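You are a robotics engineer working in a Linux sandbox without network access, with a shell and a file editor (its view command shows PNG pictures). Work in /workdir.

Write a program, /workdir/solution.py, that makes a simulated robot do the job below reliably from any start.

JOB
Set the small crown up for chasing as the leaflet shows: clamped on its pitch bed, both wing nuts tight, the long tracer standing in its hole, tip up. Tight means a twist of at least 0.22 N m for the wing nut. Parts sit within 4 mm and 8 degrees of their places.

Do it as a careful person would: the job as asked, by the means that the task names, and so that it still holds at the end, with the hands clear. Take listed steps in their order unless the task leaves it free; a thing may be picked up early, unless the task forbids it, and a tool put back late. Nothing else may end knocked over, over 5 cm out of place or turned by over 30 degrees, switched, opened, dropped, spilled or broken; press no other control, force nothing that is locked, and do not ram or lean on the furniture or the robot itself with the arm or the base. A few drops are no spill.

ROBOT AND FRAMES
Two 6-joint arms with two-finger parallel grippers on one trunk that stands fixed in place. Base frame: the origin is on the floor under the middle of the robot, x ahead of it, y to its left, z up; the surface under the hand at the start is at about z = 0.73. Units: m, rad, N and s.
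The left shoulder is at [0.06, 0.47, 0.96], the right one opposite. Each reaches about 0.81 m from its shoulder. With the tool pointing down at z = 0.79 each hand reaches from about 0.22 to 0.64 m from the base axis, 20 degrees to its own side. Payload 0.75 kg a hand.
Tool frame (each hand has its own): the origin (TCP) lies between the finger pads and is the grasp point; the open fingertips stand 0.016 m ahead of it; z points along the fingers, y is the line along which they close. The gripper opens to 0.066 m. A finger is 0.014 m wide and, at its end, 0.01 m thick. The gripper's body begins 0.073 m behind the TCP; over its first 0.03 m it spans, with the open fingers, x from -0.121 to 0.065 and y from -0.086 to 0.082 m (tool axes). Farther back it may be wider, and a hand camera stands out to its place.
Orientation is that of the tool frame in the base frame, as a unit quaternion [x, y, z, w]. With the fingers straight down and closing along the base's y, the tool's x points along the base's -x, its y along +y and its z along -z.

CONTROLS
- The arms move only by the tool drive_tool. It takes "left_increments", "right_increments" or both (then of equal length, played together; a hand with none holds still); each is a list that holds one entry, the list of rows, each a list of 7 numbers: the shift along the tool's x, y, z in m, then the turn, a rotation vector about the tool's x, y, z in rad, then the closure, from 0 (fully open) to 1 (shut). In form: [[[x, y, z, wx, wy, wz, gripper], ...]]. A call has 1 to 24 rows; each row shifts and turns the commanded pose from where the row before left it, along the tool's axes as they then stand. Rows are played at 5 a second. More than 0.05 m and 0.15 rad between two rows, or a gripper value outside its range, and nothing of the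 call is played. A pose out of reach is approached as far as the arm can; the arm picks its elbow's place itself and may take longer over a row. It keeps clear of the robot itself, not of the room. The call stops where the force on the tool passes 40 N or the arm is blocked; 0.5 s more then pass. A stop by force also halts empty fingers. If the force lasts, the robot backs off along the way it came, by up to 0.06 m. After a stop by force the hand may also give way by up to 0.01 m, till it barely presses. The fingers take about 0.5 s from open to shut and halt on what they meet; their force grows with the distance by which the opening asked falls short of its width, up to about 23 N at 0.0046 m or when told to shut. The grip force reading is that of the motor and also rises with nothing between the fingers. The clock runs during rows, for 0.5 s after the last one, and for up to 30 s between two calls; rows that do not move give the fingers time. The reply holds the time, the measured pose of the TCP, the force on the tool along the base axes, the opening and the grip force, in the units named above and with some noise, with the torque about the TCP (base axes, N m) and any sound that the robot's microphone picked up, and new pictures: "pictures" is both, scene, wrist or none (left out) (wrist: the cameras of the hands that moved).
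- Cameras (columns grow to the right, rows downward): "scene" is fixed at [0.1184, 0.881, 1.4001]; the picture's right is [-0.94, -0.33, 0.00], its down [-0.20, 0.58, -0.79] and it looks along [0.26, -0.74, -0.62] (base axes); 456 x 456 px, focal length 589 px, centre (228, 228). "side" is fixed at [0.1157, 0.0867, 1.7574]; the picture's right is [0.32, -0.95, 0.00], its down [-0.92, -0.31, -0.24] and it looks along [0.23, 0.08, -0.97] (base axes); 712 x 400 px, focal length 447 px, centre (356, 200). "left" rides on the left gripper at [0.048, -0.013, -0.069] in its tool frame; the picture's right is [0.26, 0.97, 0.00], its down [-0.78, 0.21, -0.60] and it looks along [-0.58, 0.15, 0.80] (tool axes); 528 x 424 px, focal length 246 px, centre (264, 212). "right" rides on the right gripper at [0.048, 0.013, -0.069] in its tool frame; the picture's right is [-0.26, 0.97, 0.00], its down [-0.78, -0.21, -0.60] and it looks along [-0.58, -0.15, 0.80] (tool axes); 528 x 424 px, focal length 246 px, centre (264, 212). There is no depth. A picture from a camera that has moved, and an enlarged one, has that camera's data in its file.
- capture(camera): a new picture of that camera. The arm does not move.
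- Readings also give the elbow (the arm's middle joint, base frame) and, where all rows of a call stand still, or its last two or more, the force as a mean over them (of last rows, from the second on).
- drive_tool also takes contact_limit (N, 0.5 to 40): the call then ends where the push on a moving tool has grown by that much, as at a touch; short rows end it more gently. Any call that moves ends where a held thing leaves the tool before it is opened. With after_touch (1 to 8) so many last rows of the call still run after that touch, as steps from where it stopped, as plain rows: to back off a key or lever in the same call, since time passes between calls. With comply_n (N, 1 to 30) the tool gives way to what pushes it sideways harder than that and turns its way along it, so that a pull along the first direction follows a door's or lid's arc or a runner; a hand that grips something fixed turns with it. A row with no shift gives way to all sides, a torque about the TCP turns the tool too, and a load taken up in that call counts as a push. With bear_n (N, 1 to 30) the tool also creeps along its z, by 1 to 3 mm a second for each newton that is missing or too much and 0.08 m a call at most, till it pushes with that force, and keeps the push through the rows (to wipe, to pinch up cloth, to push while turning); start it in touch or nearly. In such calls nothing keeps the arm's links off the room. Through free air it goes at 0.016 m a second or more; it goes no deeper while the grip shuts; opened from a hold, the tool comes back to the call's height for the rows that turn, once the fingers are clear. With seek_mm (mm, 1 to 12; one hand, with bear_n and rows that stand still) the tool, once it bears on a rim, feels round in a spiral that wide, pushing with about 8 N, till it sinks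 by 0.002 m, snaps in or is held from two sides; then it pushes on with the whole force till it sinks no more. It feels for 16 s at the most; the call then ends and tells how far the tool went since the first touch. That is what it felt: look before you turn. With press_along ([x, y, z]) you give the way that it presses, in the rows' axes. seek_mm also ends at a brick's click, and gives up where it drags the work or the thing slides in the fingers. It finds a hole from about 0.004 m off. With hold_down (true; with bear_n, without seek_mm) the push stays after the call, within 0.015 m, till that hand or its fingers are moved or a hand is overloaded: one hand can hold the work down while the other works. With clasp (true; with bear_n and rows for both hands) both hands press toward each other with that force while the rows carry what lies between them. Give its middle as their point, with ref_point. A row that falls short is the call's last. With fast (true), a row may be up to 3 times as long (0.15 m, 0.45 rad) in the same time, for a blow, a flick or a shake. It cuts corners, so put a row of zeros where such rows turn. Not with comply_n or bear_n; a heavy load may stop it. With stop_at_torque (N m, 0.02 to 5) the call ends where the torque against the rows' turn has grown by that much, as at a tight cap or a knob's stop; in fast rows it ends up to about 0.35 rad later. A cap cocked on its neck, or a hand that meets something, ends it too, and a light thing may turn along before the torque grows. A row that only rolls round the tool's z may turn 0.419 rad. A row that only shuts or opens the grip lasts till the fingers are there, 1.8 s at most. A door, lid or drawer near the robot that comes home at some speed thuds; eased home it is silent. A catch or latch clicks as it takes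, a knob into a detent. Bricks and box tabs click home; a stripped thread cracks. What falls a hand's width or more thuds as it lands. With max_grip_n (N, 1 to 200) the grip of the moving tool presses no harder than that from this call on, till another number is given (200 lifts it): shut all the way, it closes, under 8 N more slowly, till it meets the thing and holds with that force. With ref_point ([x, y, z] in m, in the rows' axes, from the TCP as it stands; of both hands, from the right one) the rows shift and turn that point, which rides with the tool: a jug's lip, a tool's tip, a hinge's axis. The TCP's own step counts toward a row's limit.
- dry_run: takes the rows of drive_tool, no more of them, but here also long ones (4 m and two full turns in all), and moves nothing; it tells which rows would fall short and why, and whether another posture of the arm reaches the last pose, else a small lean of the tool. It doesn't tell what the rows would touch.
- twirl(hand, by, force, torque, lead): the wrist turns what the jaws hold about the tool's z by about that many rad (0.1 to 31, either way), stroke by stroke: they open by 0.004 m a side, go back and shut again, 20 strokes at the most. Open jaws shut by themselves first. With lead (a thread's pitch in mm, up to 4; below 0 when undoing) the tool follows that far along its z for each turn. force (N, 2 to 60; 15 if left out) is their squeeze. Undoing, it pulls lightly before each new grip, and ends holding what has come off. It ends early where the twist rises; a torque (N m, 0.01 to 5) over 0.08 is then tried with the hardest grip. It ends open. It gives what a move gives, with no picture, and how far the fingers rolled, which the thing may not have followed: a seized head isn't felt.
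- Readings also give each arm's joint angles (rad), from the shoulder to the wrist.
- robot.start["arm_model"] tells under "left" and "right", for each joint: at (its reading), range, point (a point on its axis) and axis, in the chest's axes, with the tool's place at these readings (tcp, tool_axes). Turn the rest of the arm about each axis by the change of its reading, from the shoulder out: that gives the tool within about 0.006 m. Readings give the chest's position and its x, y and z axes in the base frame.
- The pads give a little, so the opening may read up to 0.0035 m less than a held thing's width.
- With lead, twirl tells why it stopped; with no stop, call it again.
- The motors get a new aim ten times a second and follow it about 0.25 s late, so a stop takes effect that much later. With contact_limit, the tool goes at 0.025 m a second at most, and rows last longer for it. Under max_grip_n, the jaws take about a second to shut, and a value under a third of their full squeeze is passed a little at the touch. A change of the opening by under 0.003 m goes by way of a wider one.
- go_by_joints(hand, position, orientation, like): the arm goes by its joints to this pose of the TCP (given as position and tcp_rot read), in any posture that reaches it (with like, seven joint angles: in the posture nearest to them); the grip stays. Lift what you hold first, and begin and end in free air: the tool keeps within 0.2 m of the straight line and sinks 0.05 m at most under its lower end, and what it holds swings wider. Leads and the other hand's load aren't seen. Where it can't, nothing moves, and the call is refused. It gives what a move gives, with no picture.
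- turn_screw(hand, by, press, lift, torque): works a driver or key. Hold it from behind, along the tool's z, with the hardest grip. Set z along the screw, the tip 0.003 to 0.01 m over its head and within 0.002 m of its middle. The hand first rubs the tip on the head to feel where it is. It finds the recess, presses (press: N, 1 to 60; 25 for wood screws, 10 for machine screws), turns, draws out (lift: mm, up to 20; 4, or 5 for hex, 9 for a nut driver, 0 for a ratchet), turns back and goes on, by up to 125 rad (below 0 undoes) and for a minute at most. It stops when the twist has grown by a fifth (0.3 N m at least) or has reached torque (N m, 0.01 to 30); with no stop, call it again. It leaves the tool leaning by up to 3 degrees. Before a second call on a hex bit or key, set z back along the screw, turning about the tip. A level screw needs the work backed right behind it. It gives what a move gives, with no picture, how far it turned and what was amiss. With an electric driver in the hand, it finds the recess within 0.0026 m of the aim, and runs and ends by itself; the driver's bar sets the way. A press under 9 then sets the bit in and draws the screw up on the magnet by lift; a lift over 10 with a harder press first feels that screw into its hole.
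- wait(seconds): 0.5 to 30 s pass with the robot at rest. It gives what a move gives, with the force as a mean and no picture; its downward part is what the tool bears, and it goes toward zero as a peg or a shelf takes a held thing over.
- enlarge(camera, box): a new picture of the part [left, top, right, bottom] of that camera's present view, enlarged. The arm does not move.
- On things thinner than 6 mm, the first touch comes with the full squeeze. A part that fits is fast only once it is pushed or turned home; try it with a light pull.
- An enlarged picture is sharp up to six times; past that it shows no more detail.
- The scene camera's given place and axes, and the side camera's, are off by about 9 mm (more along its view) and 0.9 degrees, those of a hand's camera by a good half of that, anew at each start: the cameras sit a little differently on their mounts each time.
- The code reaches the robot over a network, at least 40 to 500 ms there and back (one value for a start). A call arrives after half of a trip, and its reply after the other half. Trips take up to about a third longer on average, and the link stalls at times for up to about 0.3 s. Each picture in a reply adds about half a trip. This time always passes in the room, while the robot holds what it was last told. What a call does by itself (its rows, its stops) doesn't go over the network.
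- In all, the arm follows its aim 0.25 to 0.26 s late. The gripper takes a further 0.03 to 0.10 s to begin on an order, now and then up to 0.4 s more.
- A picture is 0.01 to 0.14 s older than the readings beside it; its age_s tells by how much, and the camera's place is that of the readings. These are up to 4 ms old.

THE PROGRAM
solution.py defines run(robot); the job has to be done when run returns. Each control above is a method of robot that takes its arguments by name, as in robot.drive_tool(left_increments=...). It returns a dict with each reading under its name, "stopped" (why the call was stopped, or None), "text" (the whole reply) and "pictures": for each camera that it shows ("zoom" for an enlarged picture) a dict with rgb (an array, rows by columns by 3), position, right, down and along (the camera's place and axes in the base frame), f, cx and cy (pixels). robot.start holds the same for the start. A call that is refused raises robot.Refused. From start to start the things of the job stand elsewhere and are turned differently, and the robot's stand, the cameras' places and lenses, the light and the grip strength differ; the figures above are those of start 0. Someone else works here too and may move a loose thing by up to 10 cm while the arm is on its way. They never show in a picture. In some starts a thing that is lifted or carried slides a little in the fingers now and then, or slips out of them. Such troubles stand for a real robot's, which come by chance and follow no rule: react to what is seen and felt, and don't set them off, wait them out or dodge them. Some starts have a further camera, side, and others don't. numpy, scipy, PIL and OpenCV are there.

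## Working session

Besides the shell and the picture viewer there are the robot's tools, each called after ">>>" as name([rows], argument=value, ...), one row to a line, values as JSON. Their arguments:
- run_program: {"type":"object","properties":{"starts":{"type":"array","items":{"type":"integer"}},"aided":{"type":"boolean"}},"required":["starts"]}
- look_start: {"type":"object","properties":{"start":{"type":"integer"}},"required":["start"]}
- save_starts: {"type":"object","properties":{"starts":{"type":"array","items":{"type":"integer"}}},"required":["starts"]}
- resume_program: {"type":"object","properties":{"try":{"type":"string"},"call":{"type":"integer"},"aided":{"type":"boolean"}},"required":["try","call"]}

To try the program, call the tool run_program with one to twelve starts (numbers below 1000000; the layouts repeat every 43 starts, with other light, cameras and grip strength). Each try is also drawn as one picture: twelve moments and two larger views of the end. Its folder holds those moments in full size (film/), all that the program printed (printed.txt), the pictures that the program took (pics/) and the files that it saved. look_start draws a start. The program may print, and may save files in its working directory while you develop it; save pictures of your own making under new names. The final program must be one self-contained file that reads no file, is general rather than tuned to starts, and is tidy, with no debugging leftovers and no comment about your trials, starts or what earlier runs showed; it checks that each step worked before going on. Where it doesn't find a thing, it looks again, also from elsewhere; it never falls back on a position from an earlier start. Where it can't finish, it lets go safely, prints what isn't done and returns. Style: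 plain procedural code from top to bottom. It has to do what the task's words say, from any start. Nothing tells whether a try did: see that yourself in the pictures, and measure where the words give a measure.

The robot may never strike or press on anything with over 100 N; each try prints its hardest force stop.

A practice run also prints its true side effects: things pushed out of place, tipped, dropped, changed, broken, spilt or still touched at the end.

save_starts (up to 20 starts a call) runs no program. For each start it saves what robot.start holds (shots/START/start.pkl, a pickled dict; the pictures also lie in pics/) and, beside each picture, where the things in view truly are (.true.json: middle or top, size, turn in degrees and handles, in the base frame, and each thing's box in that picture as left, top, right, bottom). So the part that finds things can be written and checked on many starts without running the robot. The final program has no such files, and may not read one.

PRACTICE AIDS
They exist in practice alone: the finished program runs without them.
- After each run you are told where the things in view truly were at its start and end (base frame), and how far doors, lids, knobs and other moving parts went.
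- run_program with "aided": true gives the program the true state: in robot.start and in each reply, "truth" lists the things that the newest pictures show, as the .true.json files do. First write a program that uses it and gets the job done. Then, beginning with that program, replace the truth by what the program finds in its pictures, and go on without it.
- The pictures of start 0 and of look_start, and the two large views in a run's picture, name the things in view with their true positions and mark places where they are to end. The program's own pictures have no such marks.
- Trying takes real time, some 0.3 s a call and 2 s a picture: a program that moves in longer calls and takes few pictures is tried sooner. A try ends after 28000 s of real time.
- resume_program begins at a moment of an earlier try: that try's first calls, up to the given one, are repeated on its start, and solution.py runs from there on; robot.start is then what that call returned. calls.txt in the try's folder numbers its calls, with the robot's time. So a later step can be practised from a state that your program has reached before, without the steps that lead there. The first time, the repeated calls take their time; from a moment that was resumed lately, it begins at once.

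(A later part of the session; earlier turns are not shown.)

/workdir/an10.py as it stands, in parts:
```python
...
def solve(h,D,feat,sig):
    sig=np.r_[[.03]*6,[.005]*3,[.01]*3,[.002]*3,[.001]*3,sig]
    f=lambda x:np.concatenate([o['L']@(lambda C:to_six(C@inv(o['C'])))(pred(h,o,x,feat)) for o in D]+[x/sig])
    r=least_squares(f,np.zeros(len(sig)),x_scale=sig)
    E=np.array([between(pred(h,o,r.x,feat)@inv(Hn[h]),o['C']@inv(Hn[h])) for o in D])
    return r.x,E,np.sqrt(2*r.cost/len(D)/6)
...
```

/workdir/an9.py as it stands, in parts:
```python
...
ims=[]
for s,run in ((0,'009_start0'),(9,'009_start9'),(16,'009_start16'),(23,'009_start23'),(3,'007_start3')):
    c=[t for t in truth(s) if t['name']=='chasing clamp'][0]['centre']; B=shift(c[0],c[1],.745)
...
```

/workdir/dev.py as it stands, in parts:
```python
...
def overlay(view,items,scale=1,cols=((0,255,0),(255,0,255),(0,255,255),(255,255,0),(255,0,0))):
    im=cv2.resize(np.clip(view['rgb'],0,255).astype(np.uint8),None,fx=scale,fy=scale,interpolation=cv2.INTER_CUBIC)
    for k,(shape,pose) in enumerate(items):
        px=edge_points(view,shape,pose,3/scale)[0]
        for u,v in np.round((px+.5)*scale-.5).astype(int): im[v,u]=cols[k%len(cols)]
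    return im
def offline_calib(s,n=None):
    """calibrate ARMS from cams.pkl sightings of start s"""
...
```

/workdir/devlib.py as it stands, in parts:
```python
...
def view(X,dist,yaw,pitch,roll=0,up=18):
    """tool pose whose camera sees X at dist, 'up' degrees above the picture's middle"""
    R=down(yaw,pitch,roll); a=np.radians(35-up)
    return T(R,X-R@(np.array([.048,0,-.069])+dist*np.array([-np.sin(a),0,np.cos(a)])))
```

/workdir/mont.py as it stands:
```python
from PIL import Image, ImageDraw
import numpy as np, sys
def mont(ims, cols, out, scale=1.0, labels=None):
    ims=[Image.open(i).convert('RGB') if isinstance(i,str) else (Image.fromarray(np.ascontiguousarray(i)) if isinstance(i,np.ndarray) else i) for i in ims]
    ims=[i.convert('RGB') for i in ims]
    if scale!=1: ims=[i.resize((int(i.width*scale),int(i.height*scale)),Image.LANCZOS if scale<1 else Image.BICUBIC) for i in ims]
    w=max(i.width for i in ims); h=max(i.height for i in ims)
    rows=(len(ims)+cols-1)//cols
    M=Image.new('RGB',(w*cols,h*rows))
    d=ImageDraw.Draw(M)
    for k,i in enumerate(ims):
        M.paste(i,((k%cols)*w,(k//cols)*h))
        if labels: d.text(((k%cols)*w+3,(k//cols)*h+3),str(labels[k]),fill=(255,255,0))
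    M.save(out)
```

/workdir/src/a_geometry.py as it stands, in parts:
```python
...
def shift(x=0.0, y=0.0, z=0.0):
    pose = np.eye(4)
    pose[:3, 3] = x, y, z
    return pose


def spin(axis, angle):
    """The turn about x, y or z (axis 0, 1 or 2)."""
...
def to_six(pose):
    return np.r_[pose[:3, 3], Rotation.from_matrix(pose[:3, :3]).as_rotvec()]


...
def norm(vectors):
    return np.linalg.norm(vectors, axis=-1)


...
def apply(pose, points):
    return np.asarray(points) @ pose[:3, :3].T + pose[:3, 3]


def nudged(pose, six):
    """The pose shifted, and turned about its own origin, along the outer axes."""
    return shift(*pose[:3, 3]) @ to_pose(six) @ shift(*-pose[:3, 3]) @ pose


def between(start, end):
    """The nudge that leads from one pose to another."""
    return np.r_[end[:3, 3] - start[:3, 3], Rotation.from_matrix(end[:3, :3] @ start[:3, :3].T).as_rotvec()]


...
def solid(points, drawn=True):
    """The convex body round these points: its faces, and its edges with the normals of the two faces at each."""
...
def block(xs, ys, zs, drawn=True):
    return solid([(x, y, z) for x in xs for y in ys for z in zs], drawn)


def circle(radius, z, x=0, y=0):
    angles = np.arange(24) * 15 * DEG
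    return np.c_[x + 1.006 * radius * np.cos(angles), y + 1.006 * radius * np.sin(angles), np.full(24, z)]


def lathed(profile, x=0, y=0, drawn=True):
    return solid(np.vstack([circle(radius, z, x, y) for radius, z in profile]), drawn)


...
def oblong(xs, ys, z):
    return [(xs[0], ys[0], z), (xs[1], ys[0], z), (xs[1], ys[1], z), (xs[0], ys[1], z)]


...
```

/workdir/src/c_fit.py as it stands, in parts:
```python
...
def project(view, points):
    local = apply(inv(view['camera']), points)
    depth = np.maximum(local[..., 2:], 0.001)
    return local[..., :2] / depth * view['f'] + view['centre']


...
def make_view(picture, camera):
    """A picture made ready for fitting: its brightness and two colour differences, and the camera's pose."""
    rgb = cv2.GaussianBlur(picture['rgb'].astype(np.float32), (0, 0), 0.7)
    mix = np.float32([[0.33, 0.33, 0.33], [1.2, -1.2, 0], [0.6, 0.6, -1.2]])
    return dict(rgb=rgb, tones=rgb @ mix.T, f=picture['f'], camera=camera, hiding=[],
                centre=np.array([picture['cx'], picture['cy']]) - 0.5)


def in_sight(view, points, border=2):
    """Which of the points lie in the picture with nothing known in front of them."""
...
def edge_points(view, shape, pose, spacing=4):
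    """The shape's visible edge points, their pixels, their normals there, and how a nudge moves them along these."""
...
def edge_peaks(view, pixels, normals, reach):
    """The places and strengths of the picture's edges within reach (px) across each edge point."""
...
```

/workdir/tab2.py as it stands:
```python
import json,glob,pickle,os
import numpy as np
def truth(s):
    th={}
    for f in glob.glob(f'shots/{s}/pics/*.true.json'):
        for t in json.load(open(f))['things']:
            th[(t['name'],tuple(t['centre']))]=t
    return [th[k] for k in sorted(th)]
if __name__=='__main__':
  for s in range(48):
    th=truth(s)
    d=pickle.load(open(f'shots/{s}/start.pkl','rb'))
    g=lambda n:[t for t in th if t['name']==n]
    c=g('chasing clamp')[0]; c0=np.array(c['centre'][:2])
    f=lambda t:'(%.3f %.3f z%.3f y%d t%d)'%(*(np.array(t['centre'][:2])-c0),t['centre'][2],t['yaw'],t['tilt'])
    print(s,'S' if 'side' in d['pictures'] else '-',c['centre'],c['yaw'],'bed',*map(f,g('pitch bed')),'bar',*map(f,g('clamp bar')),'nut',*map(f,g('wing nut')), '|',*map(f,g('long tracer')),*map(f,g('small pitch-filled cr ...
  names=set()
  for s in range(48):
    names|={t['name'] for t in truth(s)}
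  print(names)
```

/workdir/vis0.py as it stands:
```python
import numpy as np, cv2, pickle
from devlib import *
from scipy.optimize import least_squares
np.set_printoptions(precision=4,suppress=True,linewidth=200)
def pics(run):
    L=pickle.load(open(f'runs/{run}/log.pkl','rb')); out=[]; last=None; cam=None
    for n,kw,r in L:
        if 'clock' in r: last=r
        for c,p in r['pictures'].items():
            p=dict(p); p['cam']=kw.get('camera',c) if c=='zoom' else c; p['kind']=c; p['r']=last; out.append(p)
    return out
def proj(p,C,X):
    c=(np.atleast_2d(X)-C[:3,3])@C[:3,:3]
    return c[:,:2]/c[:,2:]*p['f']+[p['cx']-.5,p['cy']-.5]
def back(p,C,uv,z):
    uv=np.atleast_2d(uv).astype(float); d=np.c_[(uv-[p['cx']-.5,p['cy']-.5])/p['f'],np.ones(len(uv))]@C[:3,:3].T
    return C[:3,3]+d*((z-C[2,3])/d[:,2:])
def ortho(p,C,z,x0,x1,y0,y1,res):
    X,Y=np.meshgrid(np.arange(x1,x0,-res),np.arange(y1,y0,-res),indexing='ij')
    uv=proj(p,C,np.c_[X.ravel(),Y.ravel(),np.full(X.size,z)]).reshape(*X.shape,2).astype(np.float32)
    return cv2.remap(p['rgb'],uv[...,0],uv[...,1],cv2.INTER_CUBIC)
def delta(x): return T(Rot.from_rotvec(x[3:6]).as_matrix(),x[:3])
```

View /workdir/pics/a.png

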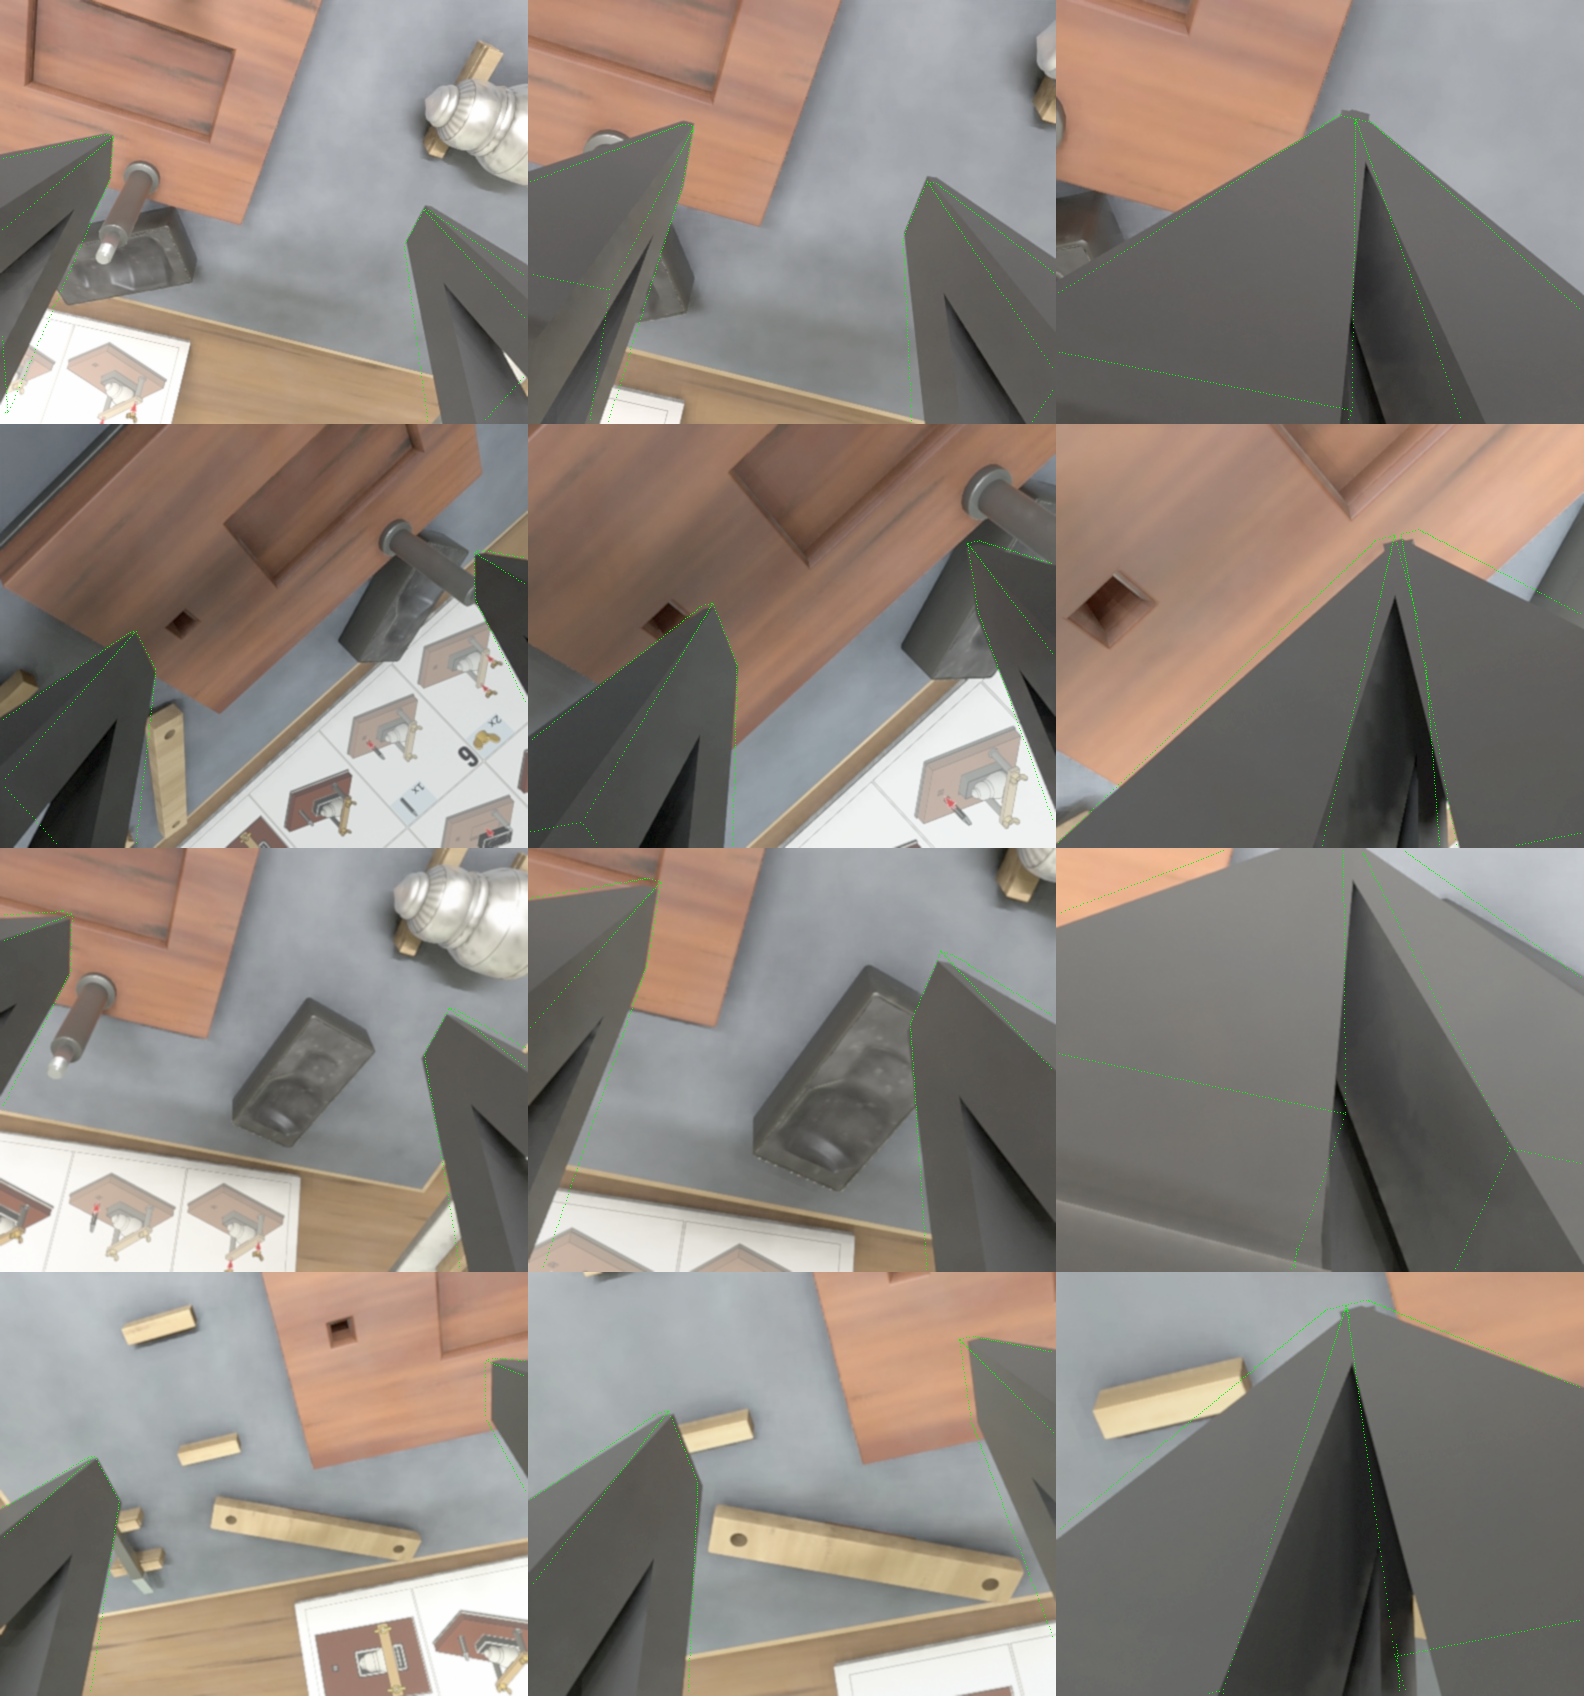

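```bash
cd /workdir; cat > src/b_things.py <<'E'


# ---------------------------------------------------------------- the things of the job

STUDS = ((-68.0, 46.0), (68.0, 46.0))
BASE = [block((-85, 85), (-120, 120), (7.5, 31)),
        block((-87, 87), (-122, 122), (0, 7.5), drawn=False),
        rim(oblong((-30.6, 30.6), (-32.8, 82.8), 31)),
        rim(oblong((-7.25, 7.25), (-92.25, -77.75), 31))]
BASE += [lathed(profile, x, y) for x, y in STUDS
         for profile in (((11.8, 31), (11.8, 35.5)), ((7.9, 35.5), (7.9, 102.4)), ((4, 102.4), (4, 121.7), (3, 123.4)))]
BED = [block((-28, 28), (-55, 55), (0, 30))]
CROWN = [lathed(profile) for profile in (
    ((1, -47), (9, -43), (10.5, -41), (12.5, -37), (13, -35)),
    ((13, -35), (18.5, -30), (21, -22), (20.5, -14), (19, -10)),
    ((19, -10), (21.5, -7), (20, -3)),
    ((20, -3), (24.5, 2), (28.7, 13), (29, 25), (28.5, 36), (27.5, 41), (24, 47)))]
BAR = [block((-82.5, 82.5), (-12, 12), (0, 12)), block((-25, 25), (-10, 10), (-3, 0), drawn=False),
       rim(circle(4.8, 12, -68)), rim(circle(4.8, 12, 68))]
WING = ((8.5, 4), (18.5, 9), (19.5, 11), (20.5, 19.5), (19.5, 21.5), (17, 22.5), (13, 22.5), (10.5, 21), (7, 13))
NUT = [lathed(((9.5, 0), (7.3, 13))), rim(circle(4.2, 13))]
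NUT += [solid([(side * r, y, z) for r, z in WING for y in (-2, 2)]) for side in (-1, 1)]
TRACER = [block((-5, 5), (-5, 5), (-47.5, 26.5)),
          solid(oblong((-5, 5), (-5, 5), 26.5) + oblong((-0.75, 0.75), (-4.25, 4.25), 47.5))]

FINGER = [[(x, y, z) for z, xs, ys in sections for x in xs for y in ys] for sections in (
    ((16, (-1.3, 8.7), (0, 1.4)), (-28, (-19, 16), (3, 21))),
    ((-28, (-19, 16), (3, 21)), (-38, (-23, 18), (3.5, 24)), (-58, (-31, 26), (4, 26))))]
FINGERS = [[solid(np.array(piece) * (1, side, 1)) for piece in FINGER] for side in (-1, 1)]


def fingers_at(pose, gap):
    return [(shape, pose @ shift(y=side * gap / 2)) for side, shape in zip((-1, 1), FINGERS)]
E
cat >> dev.py <<'E'
def offview(p):
    h=p['cam']; NOW.update(p['r']); q=read_angles(h)
    v=make_view(p,true_camera(h,(q,inv(links(h,q)[-1])@read_camera(h,p)),ARMS[h]['errors']))
    v['hiding']=fingers_at(v['camera']@inv(mount(h)),NOW[h+'_finger_gap']); return v
def true_poses(s,th=None):
    from tab2 import truth
    c=[t for t in truth(s) if t['name']=='chasing clamp'][0]['centre']; out=[]
    for t in th or truth(s):
        A=shift(*(np.array(t['centre'])-[c[0],c[1],.745])); y=t.get('yaw',0)*DEG
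        if t['name']=='pitch bed': out.append(('bed',A@spin(2,y+90*DEG)@shift(z=-.015)))
        if t['name']=='clamp bar': out.append(('bar',A@spin(2,y+90*DEG)@shift(z=-.0045)))
        if t['name']=='wing nut': out.append(('nut',A@spin(2,y)@shift(z=-.011)))
        if t['name']=='long tracer': out.append(('tracer',A@spin(1,90*DEG)))
        if t['name'].startswith('small pitch'): out.append(('crown',A@spin(2,y)@spin(0,-90*DEG)))
    return out
SHAPES=dict(bed=BED,bar=BAR,nut=NUT,tracer=TRACER,crown=CROWN)
def crop(v,shape,pose,size=300,pad=1.15,gam=.7,extra=[]):
    px=project(v,apply(pose,np.vstack([p['corners'] for p in shape]))); c=(px.min(0)+px.max(0))/2; k=size/((px.max(0)-px.min(0)).max()*pad)
    M=np.array([[k,0,size/2-k*c[0]],[0,k,size/2-k*c[1]]])
    w=dict(v,rgb=255*(np.clip(cv2.warpAffine(v['rgb'],M,(size,size),flags=cv2.INTER_CUBIC),0,255)/255)**gam,f=v['f']*k,centre=v['centre']*k+M[:,2])
    return overlay(w,[(shape,pose)]+extra)
E
cat > an12.py <<'E'
from dev import *
offline_calib(3)
V=[offview(p) for p in pics('007_start3')+pics('008_start3') if p['cam'] in HANDS and p['kind']=='zoom']
rows=[]
for name,P in true_poses(3):
    sh=SHAPES[name]
    vs=[v for v in V if in_sight(v,apply(P,np.vstack([p['corners'] for p in sh]))).mean()>.5]
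    vs.sort(key=lambda v:-v['f']/norm(v['camera'][:3,3]-P[:3,3])); vs=vs[:6]
    if not vs: continue
    Q,sc,info=fit(vs,sh,P,np.diag([.002]*3+[.02]*3)**2,(12,8,4,3))
    print(name,len(vs),'%.2f'%sc,between(P,Q)*1e3,Q[:3,3]*1e3)
    rows+=[crop(v,sh,Q,330) for v in vs]+[np.zeros((330,330,3),np.uint8)]*(6-len(vs))
mont(rows,6,'pics/a.png')
E
python3 an12.py
```

```text
bar 6 0.65 [-0.054  0.01  -0.087 10.581  1.796 -1.552] [  19.946 -189.99    11.413]
tracer 6 0.56 [-1.597 -0.462 -0.669 -2.217  0.648  1.167] [ 131.403 -285.462   18.331]
bed 6 0.60 [ 0.744  0.343 -0.86  17.818 -7.553  7.056] [ 81.744 184.343  -0.86 ]
crown 6 0.49 [ 0.323  0.692 -0.165 21.163  9.387  1.053] [-39.677 245.692  34.835]
nut 6 0.43 [-0.146 -0.098 -1.222  4.563 -0.13  -9.677] [ -61.146 -322.098   -1.222]
nut 5 0.49 [ 0.468  0.935 -1.433  0.883 10.711  3.108] [ 204.468 -154.065   -1.433]
```

View /workdir/pics/a.png

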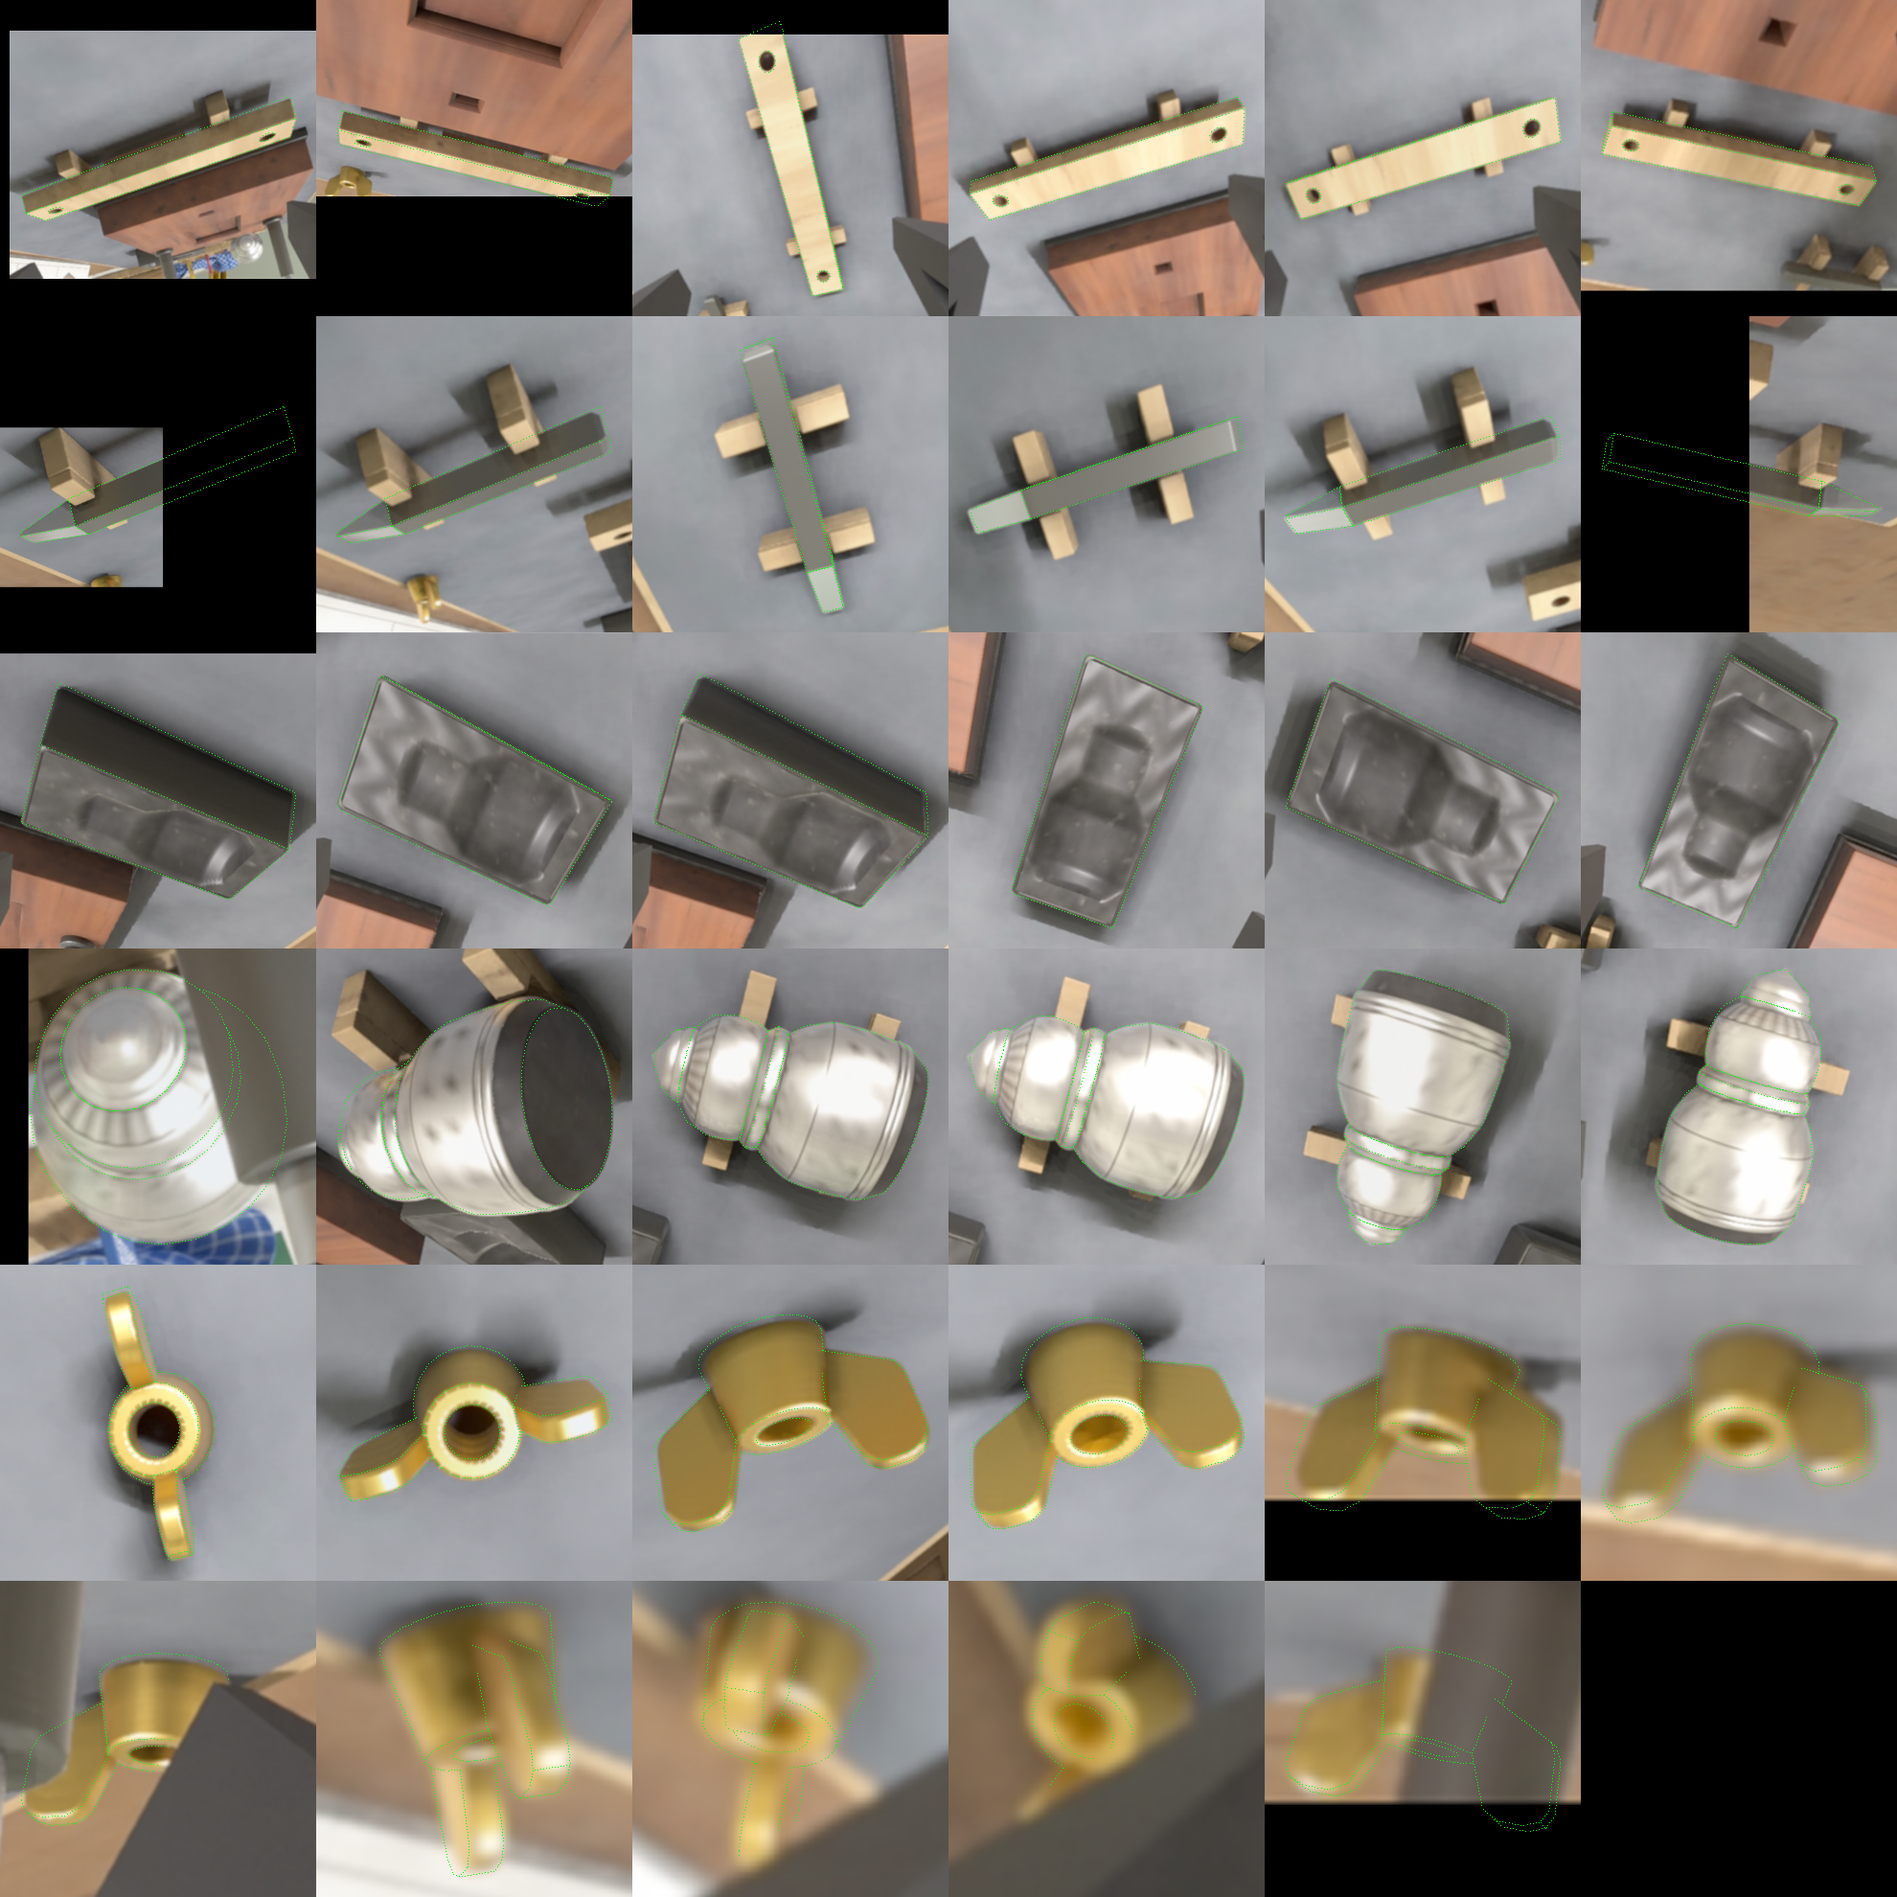

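```bash
cd /workdir; python3 - <<'E'
from tab2 import *
for t in truth(3): print(t['name'],t['centre'],t.get('size'),{k:v for k,v in t.items() if k not in('name','centre','size','box')})
E
cat > refine.py <<'E'
from dev import *
def moved_slopes(view,make,p,pose,pixels,normals,h=.2):
    """how each parameter moves the edge points (px per unit), by nearest dense outline point"""
    from scipy.spatial import cKDTree
    out=[]
    for k in range(len(p)):
        q=np.array(p,float); q[k]+=h
        px,nn,_=edge_points(view,make(q),pose,1.5)
        d,i=cKDTree(np.c_[px,nn*6]).query(np.c_[pixels,normals*6])
        out.append(np.where(d<h*MM*view['f']/.05+1.5,((px[i]-pixels)*(nn[i]+normals)/2).sum(1),0)/h)
    return np.array(out).T
def refine(views,make,p,poses,sd,camsd=(.0005,.002),its=3,psd=1.):
    """views: (view,index of pose). free: params, the poses (sd), a small camera motion per view"""
    p=np.array(p,float); p0=p.copy(); n=len(p); N=n+6*len(poses); tot=np.zeros(N)
    pr=np.diag(np.r_[np.ones(n)/np.array(psd)**2,np.tile(np.array(sd)**-2.,len(poses))])
    for it in range(its):
        A=pr.copy(); b=-pr@tot; sh=make(p); rs=[]
        for v,j in views:
            pose=poses[j]; cs=np.diag([camsd[0]]*3+[camsd[1]]*3)**2
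            k=max(1,v['f']/500)
            Q,sc,_=fit([v],sh,pose,cs,(int(5*k),int(3*k)))
            px,nn,sl=edge_points(v,sh,Q)
            if len(px)<20: continue
            pl,st=edge_peaks(v,px,nn,int(3*k)); w=st*np.exp(-.5*(pl/(1.0*k))**2); su=w.sum(1); off=(w*pl).sum(1)/(su+1e-9); su=su/(su+.15)
            rs.append(np.sqrt((su*off**2).sum()/su.sum())/k)
            off=off+sl@between(pose,Q)
            J=np.zeros((len(px),N+6)); J[:,:n]=moved_slopes(v,make,p,Q,px,nn); J[:,n+6*j:n+6*j+6]=sl; J[:,N:]=sl
            W=J.T*su/(8*(.6*k)**2); H=W@J; g=W@off; H[N:,N:]+=np.linalg.inv(cs); K=H[:N,N:]@np.linalg.inv(H[N:,N:])
            A+=H[:N,:N]-K@H[N:,:N]; b+=g[:N]-K@g[N:]
        x=np.linalg.solve(A,b); tot+=x; p+=x[:n]; poses=[nudged(P,x[n+6*j:n+6*j+6]) for j,P in enumerate(poses)]
        print('rms %.3f'%np.mean(rs),p.round(2).tolist(),flush=True)
    print('sd',np.sqrt(np.diag(np.linalg.inv(A)))[:n].round(2)); print([to_six(P).round(4).tolist() for P in poses])
    return p,poses
E
cat > an13.py <<'E'
from refine import *
def make(p):
    bx,by,zb,bev,px,py0,py1,hy,hr,sx,sy,rf,hf,rp,zp,rs,zt=p; top=32
    m=[solid(oblong((-bx,bx),(-by,by),zb)+oblong((-bx,bx),(-by,by),top-bev)+oblong((-bx+bev,bx-bev),(-by+bev,by-bev),top)),block((-87,87),(-122,122),(0,zb),drawn=False),
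       rim(oblong((-px,px),(py0,py1),top)),rim(oblong((-hr,hr),(hy-hr,hy+hr),top))]
    m[0]['sharp'][:]=(m[0]['edges'][:,2:,2].max(1)<.9)&(m[0]['edges'][:,2:,2].max(1)>.5)&(m[0]['edges'][:,2:,2].min(1)<.1)|m[0]['sharp']&(m[0]['edges'][:,2:,2].max(1)<.1)
    return m+[lathed(pr,x,sy) for x in (-sx,sx) for pr in (((rf,top),(rf,hf)),((rp,hf),(rp,zp)),((rs,zp),(rs,zt-1.5),(rs-1,zt)))]
views=[]
for s,runs in ((3,['007_start3','008_start3']),(0,['009_start0']),(9,['009_start9']),(16,['009_start16']),(23,['009_start23'])):
    offline_calib(s)
    for run in runs:
        P=[p for p in pics(run) if p['cam'] in HANDS]
        for i,p in enumerate(P):
            if (s==3 and p['kind']=='zoom') or i%6==0:
                v=offview(p); v['camera']=shift(z=.001)@v['camera']
                if len(edge_points(v,BASE,np.eye(4))[0])>120: views.append((v,0))
print(len(views))
refine(views,make,[85,120,8.5,1,30.6,-32.8,82.8,-85,7.25,68,46,11.8,36.5,7.9,103.4,4,124.2],[np.eye(4)],[1e-6]*6,(.0008,.002))
E
time python3 an13.py
```

```text
chasing clamp [0.417, 0.052, 0.807] [0.244, 0.174, 0.124] {'yaw': -90.0, 'tilt': 0, 'foot_top_z': [0.745, 0.868]}
clamp bar [0.437, -0.138, 0.761] [0.024, 0.165, 0.015] {'yaw': -90.0, 'tilt': 0, 'foot_top_z': [0.754, 0.769]}
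grey work board [0.452, 0.052, 0.747] [0.74, 0.37, 0.035] {'yaw': -90.0, 'tilt': 0, 'foot_top_z': [0.73, 0.765]}
long tracer [0.55, -0.233, 0.764] [0.01, 0.01, 0.095] {'yaw': -90.0, 'tilt': 90, 'foot_top_z': [0.759, 0.769]}
pitch bed [0.498, 0.236, 0.76] [0.11, 0.056, 0.03] {'yaw': 175.0, 'tilt': 0, 'foot_top_z': [0.745, 0.775]}
small pitch-filled crown [0.377, 0.297, 0.78] [0.058, 0.058, 0.094] {'yaw': 0.0, 'tilt': 90, 'foot_top_z': [0.751, 0.809]}
wing nut [0.356, -0.27, 0.756] [0.041, 0.019, 0.022] {'yaw': 34.0, 'tilt': 0, 'foot_top_z': [0.745, 0.767]}
wing nut [0.621, -0.103, 0.756] [0.041, 0.019, 0.022] {'yaw': -128.0, 'tilt': 0, 'foot_top_z': [0.745, 0.767]}
82
rms 0.414 [85.05, 120.07, 8.48, 0.71, 30.62, -32.71, 82.83, -85.04, 7.38, 68.06, 46.08, 11.78, 36.59, 7.8, 103.41, 3.94, 124.2]
rms 0.396 [85.07, 120.1, 8.42, 0.56, 30.62, -32.67, 82.87, -85.05, 7.46, 68.1, 46.15, 11.76, 36.68, 7.78, 103.42, 3.92, 124.21]
rms 0.389 [85.09, 120.13, 8.41, 0.5, 30.63, -32.68, 82.9, -85.08, 7.49, 68.12, 46.18, 11.77, 36.77, 7.77, 103.43, 3.92, 124.19]
sd [0.03 0.03 0.05 0.04 0.03 0.04 0.04 0.06 0.03 0.03 0.03 0.03 0.04 0.02 0.05 0.03 0.05]
[[0.0, -0.0, 0.0, 0.0, -0.0, -0.0]]
real	2m24.105s
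user	2m42.294s
sys	0m5.612s
```

```bash
cd /workdir; python3 - <<'E'
import re
s=open('src/b_things.py').read()
a=s.index('BASE = ['); b=s.index('BED = ')
s=s[:a]+'''BASE = [block((-85, 85), (-120, 120), (8.1, 31.6)),
        block((-87, 87), (-122, 122), (0, 8.1), drawn=False),
        rim(oblong((-30.6, 30.6), (-32.7, 82.8), 31.7)),
        rim(oblong((-7.4, 7.4), (-92.4, -77.6), 31.7))]
BASE += [lathed(profile, x, y) for x, y in STUDS for profile in (
    ((11.8, 31.6), (11.8, 36.4)), ((7.8, 36.4), (7.8, 103.1)), ((3.95, 103.1), (3.95, 122.3), (2.95, 123.8)))]
'''+s[b:]
open('src/b_things.py','w').write(s)
E
python3 an9.py > o.txt &
cat > an14.py <<'E'
from refine import *
offline_calib(3)
V=[offview(p) for p in pics('007_start3')+pics('008_start3') if p['cam'] in HANDS and p['kind']=='zoom']
for v in V: v['camera']=shift(z=.0007)@v['camera']; v['hiding']=[(a,shift(z=.0007)@b) for a,b in v['hiding']]+[(BASE,np.eye(4))]
def nut(p):
    r0,r1,h,rb,t,a,b,c,d,e,f,g,i,j,k,l=p
    W=((8.5,a),(b,c),(b+1,c+2),(d,e),(d-1,f-1),(g,f),(i,f),(j,k),(l,h))
    return [lathed(((r0,0),(r1,h))),rim(circle(rb,h))]+[solid([(s*r,y,z) for r,z in W for y in (-t,t)]) for s in (-1,1)]
def tracer(p):
    w,z0,z1,z2,t,u,c=p
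    return [solid(oblong((-w+c,w-c),(-w+c,w-c),z0)+oblong((-w,w),(-w,w),z0+c)+oblong((-w,w),(-w,w),z1)),solid(oblong((-w,w),(-w,w),z1)+oblong((-t,t),(-u,u),z2))]
def bar(p):
    l,w,h,x,r=p
    return [block((-l,l),(-w,w),(0,h)),rim(circle(r,h,-x)),rim(circle(r,h,x))]
def bed(p):
    w,l,h=p
    return [block((-w,w),(-l,l),(0,h))]
TP=true_poses(3)
for name,make,p in (('nut',nut,[9.5,7.3,12.4,4.2,2,3.4,18.5,8.4,20.5,19,22,17,13,10.5,20.4,7]),('tracer',tracer,[5,-47.5,26.5,47.5,.75,4.25,1]),('bar',bar,[82.5,12,12,68,4.8]),('bed',bed,[28,55,30])):
    Ps=[P for n,P in TP if n==name]; views=[]
    for j,P in enumerate(Ps):
        sh=make(p); vs=[v for v in V if in_sight(v,apply(P,np.vstack([q['corners'] for q in sh]))).mean()>.5]
        vs.sort(key=lambda v:-v['f']/norm(v['camera'][:3,3]-P[:3,3])); vs=vs[:8]
        Ps[j]=fit(vs,sh,P,np.diag([.002,.002,.0002,.001,.001,.02])**2,(12,8,4,3))[0]; views+=[(v,j) for v in vs]
    print(name); refine(views,make,p,Ps,[.001,.001,.0002,.001,.001,.02])
E
python3 an14.py; wait; awk '$4<0.6' o.txt | wc -l
```

```text
nut
rms 0.573 [9.35, 7.33, 12.27, 4.36, 1.88, 3.06, 18.2, 8.24, 20.4, 18.69, 21.95, 16.92, 13.0, 10.75, 20.49, 6.98]
rms 0.485 [9.34, 7.37, 12.17, 4.39, 1.86, 2.97, 18.13, 8.07, 20.38, 18.47, 21.87, 16.78, 12.97, 10.84, 20.48, 6.99]
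rms 0.473 [9.33, 7.38, 12.14, 4.39, 1.86, 2.95, 18.13, 8.08, 20.38, 18.43, 21.88, 16.71, 13.07, 10.95, 20.57, 6.99]
sd [0.05 0.04 0.11 0.05 0.03 0.17 0.15 0.23 0.07 0.31 0.12 0.49 0.4  0.18 0.25 0.08]
[[-0.0611, -0.322, 0.0, 0.0005, 0.0003, 0.5821], [0.2045, -0.1549, -0.0002, 0.0001, 0.0001, -2.2333]]
tracer
rms 0.526 [4.92, -47.36, 26.27, 47.82, 0.45, 4.59, 0.67]
rms 0.468 [4.91, -47.23, 26.1, 47.97, 0.36, 4.62, 0.45]
rms 0.440 [4.91, -47.1, 26.09, 48.0, 0.35, 4.6, 0.37]
sd [0.02 0.09 0.12 0.2  0.12 0.11 0.11]
[[0.1319, -0.2853, 0.019, 0.0003, 1.5709, -0.0005]]
bar
rms 0.562 [82.57, 11.94, 11.67, 68.53, 4.32]
rms 0.399 [82.68, 11.93, 11.42, 68.64, 4.35]
rms 0.350 [82.64, 11.94, 11.36, 68.65, 4.38]
sd [0.12 0.05 0.07 0.11 0.09]
[[0.0201, -0.19, 0.0121, 0.0013, 0.0011, -0.0014]]
bed
rms 0.484 [27.83, 54.86, 29.55]
rms 0.397 [27.78, 54.79, 29.32]
rms 0.371 [27.76, 54.76, 29.27]
sd [0.05 0.07 0.12]
[[0.0817, 0.1839, 0.0004, 0.0018, 0.0017, -1.6522]]
3
```

```bash
cd /workdir
python3 - <<'E'
s=open('src/b_things.py').read()
a=s.index('BED = '); b=s.index('FINGER = ')
s=s[:a]+'''BED = [block((-27.8, 27.8), (-54.8, 54.8), (0.3, 29.7))]
CROWN = [lathed(profile) for profile in (
    ((1, -47), (9, -43), (10.5, -41), (12.5, -37), (13, -35)),
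    ((13, -35), (18.5, -30), (21, -22), (20.5, -14), (19, -10)),
    ((19, -10), (21.5, -7), (20, -3)),
    ((20, -3), (24.5, 2), (28.7, 13), (29, 25), (28.5, 36), (27.5, 41), (24, 47)))]
BAR = [block((-82.5, 82.5), (-12, 12), (0, 11.7)), block((-25, 25), (-10, 10), (-3, 0), drawn=False),
       rim(circle(4.5, 11.8, -68.3)), rim(circle(4.5, 11.8, 68.3))]
WING = ((8.5, 3), (18.1, 8.1), (19.1, 10.1), (20.4, 18.4), (19.4, 20.9), (16.7, 21.9), (13, 21.9), (11, 20.6), (7, 12))
NUT = [lathed(((9.35, 0), (7.4, 12.1))), rim(circle(4.35, 12.2))]
NUT += [solid([(side * r, y, z) for r, z in WING for y in (-1.9, 1.9)]) for side in (-1, 1)]
TRACER = [block((-4.9, 4.9), (-4.9, 4.9), (-47.3, 26)),
          solid(oblong((-4.9, 4.9), (-4.9, 4.9), 26) + oblong((-0.4, 0.4), (-4.6, 4.6), 47.7))]
BOARD_X, BOARD_Y, TABLE_Z = (-150, 220), (-370, 370), -15
STANDS = [block((x - 5, x + 5), (-210, -170), (0, 12)) for x in (-25, 65)]
STANDS += [block((x - 4, x + 4), (-307, -263), (0, 18)) for x in (110, 152)]
STANDS += [block((-73, -7), (y - 4.5, y + 4.5), (0, 20)) for y in (228, 272)]

'''+s[b:]
open('src/b_things.py','w').write(s)
E
cat > an15.py <<'E'
from dev import *
offline_calib(3)
V=[offview(p) for p in pics('007_start3')+pics('008_start3') if p['cam'] in HANDS and p['kind']=='zoom']
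rows=[]
for sh in (STANDS[:2],STANDS[2:4],STANDS[4:]):
    P=np.eye(4); c=np.vstack([p['corners'] for p in sh])
    vs=[v for v in V if in_sight(v,c).mean()>.7]
    vs.sort(key=lambda v:-v['f']/norm(v['camera'][:3,3]-c.mean(0))); vs=vs[:5]
    rows+=[crop(v,sh,P,380) for v in vs]+[np.zeros((380,380,3),np.uint8)]*(5-len(vs))
P=pics('008_start3')
L=[solid([(228+.5*(z+15)+d,y,z) for z in(-15,250) for y in (-300,300) for d in (0,1)])]
BO=[block(BOARD_X,BOARD_Y,(-15,0))]
offline_calib(23); P=pics('009_start23')
for i in (5,9,40,44,50):
    v=offview(P[i]); rows.append(cv2.resize(overlay(v,[(L,np.eye(4)),(BO,np.eye(4)),(STANDS,np.eye(4))]),(380,305),interpolation=cv2.INTER_AREA))
mont(rows,5,'pics/a.png')
E
python3 an15.py
```

```text
(no output)
```

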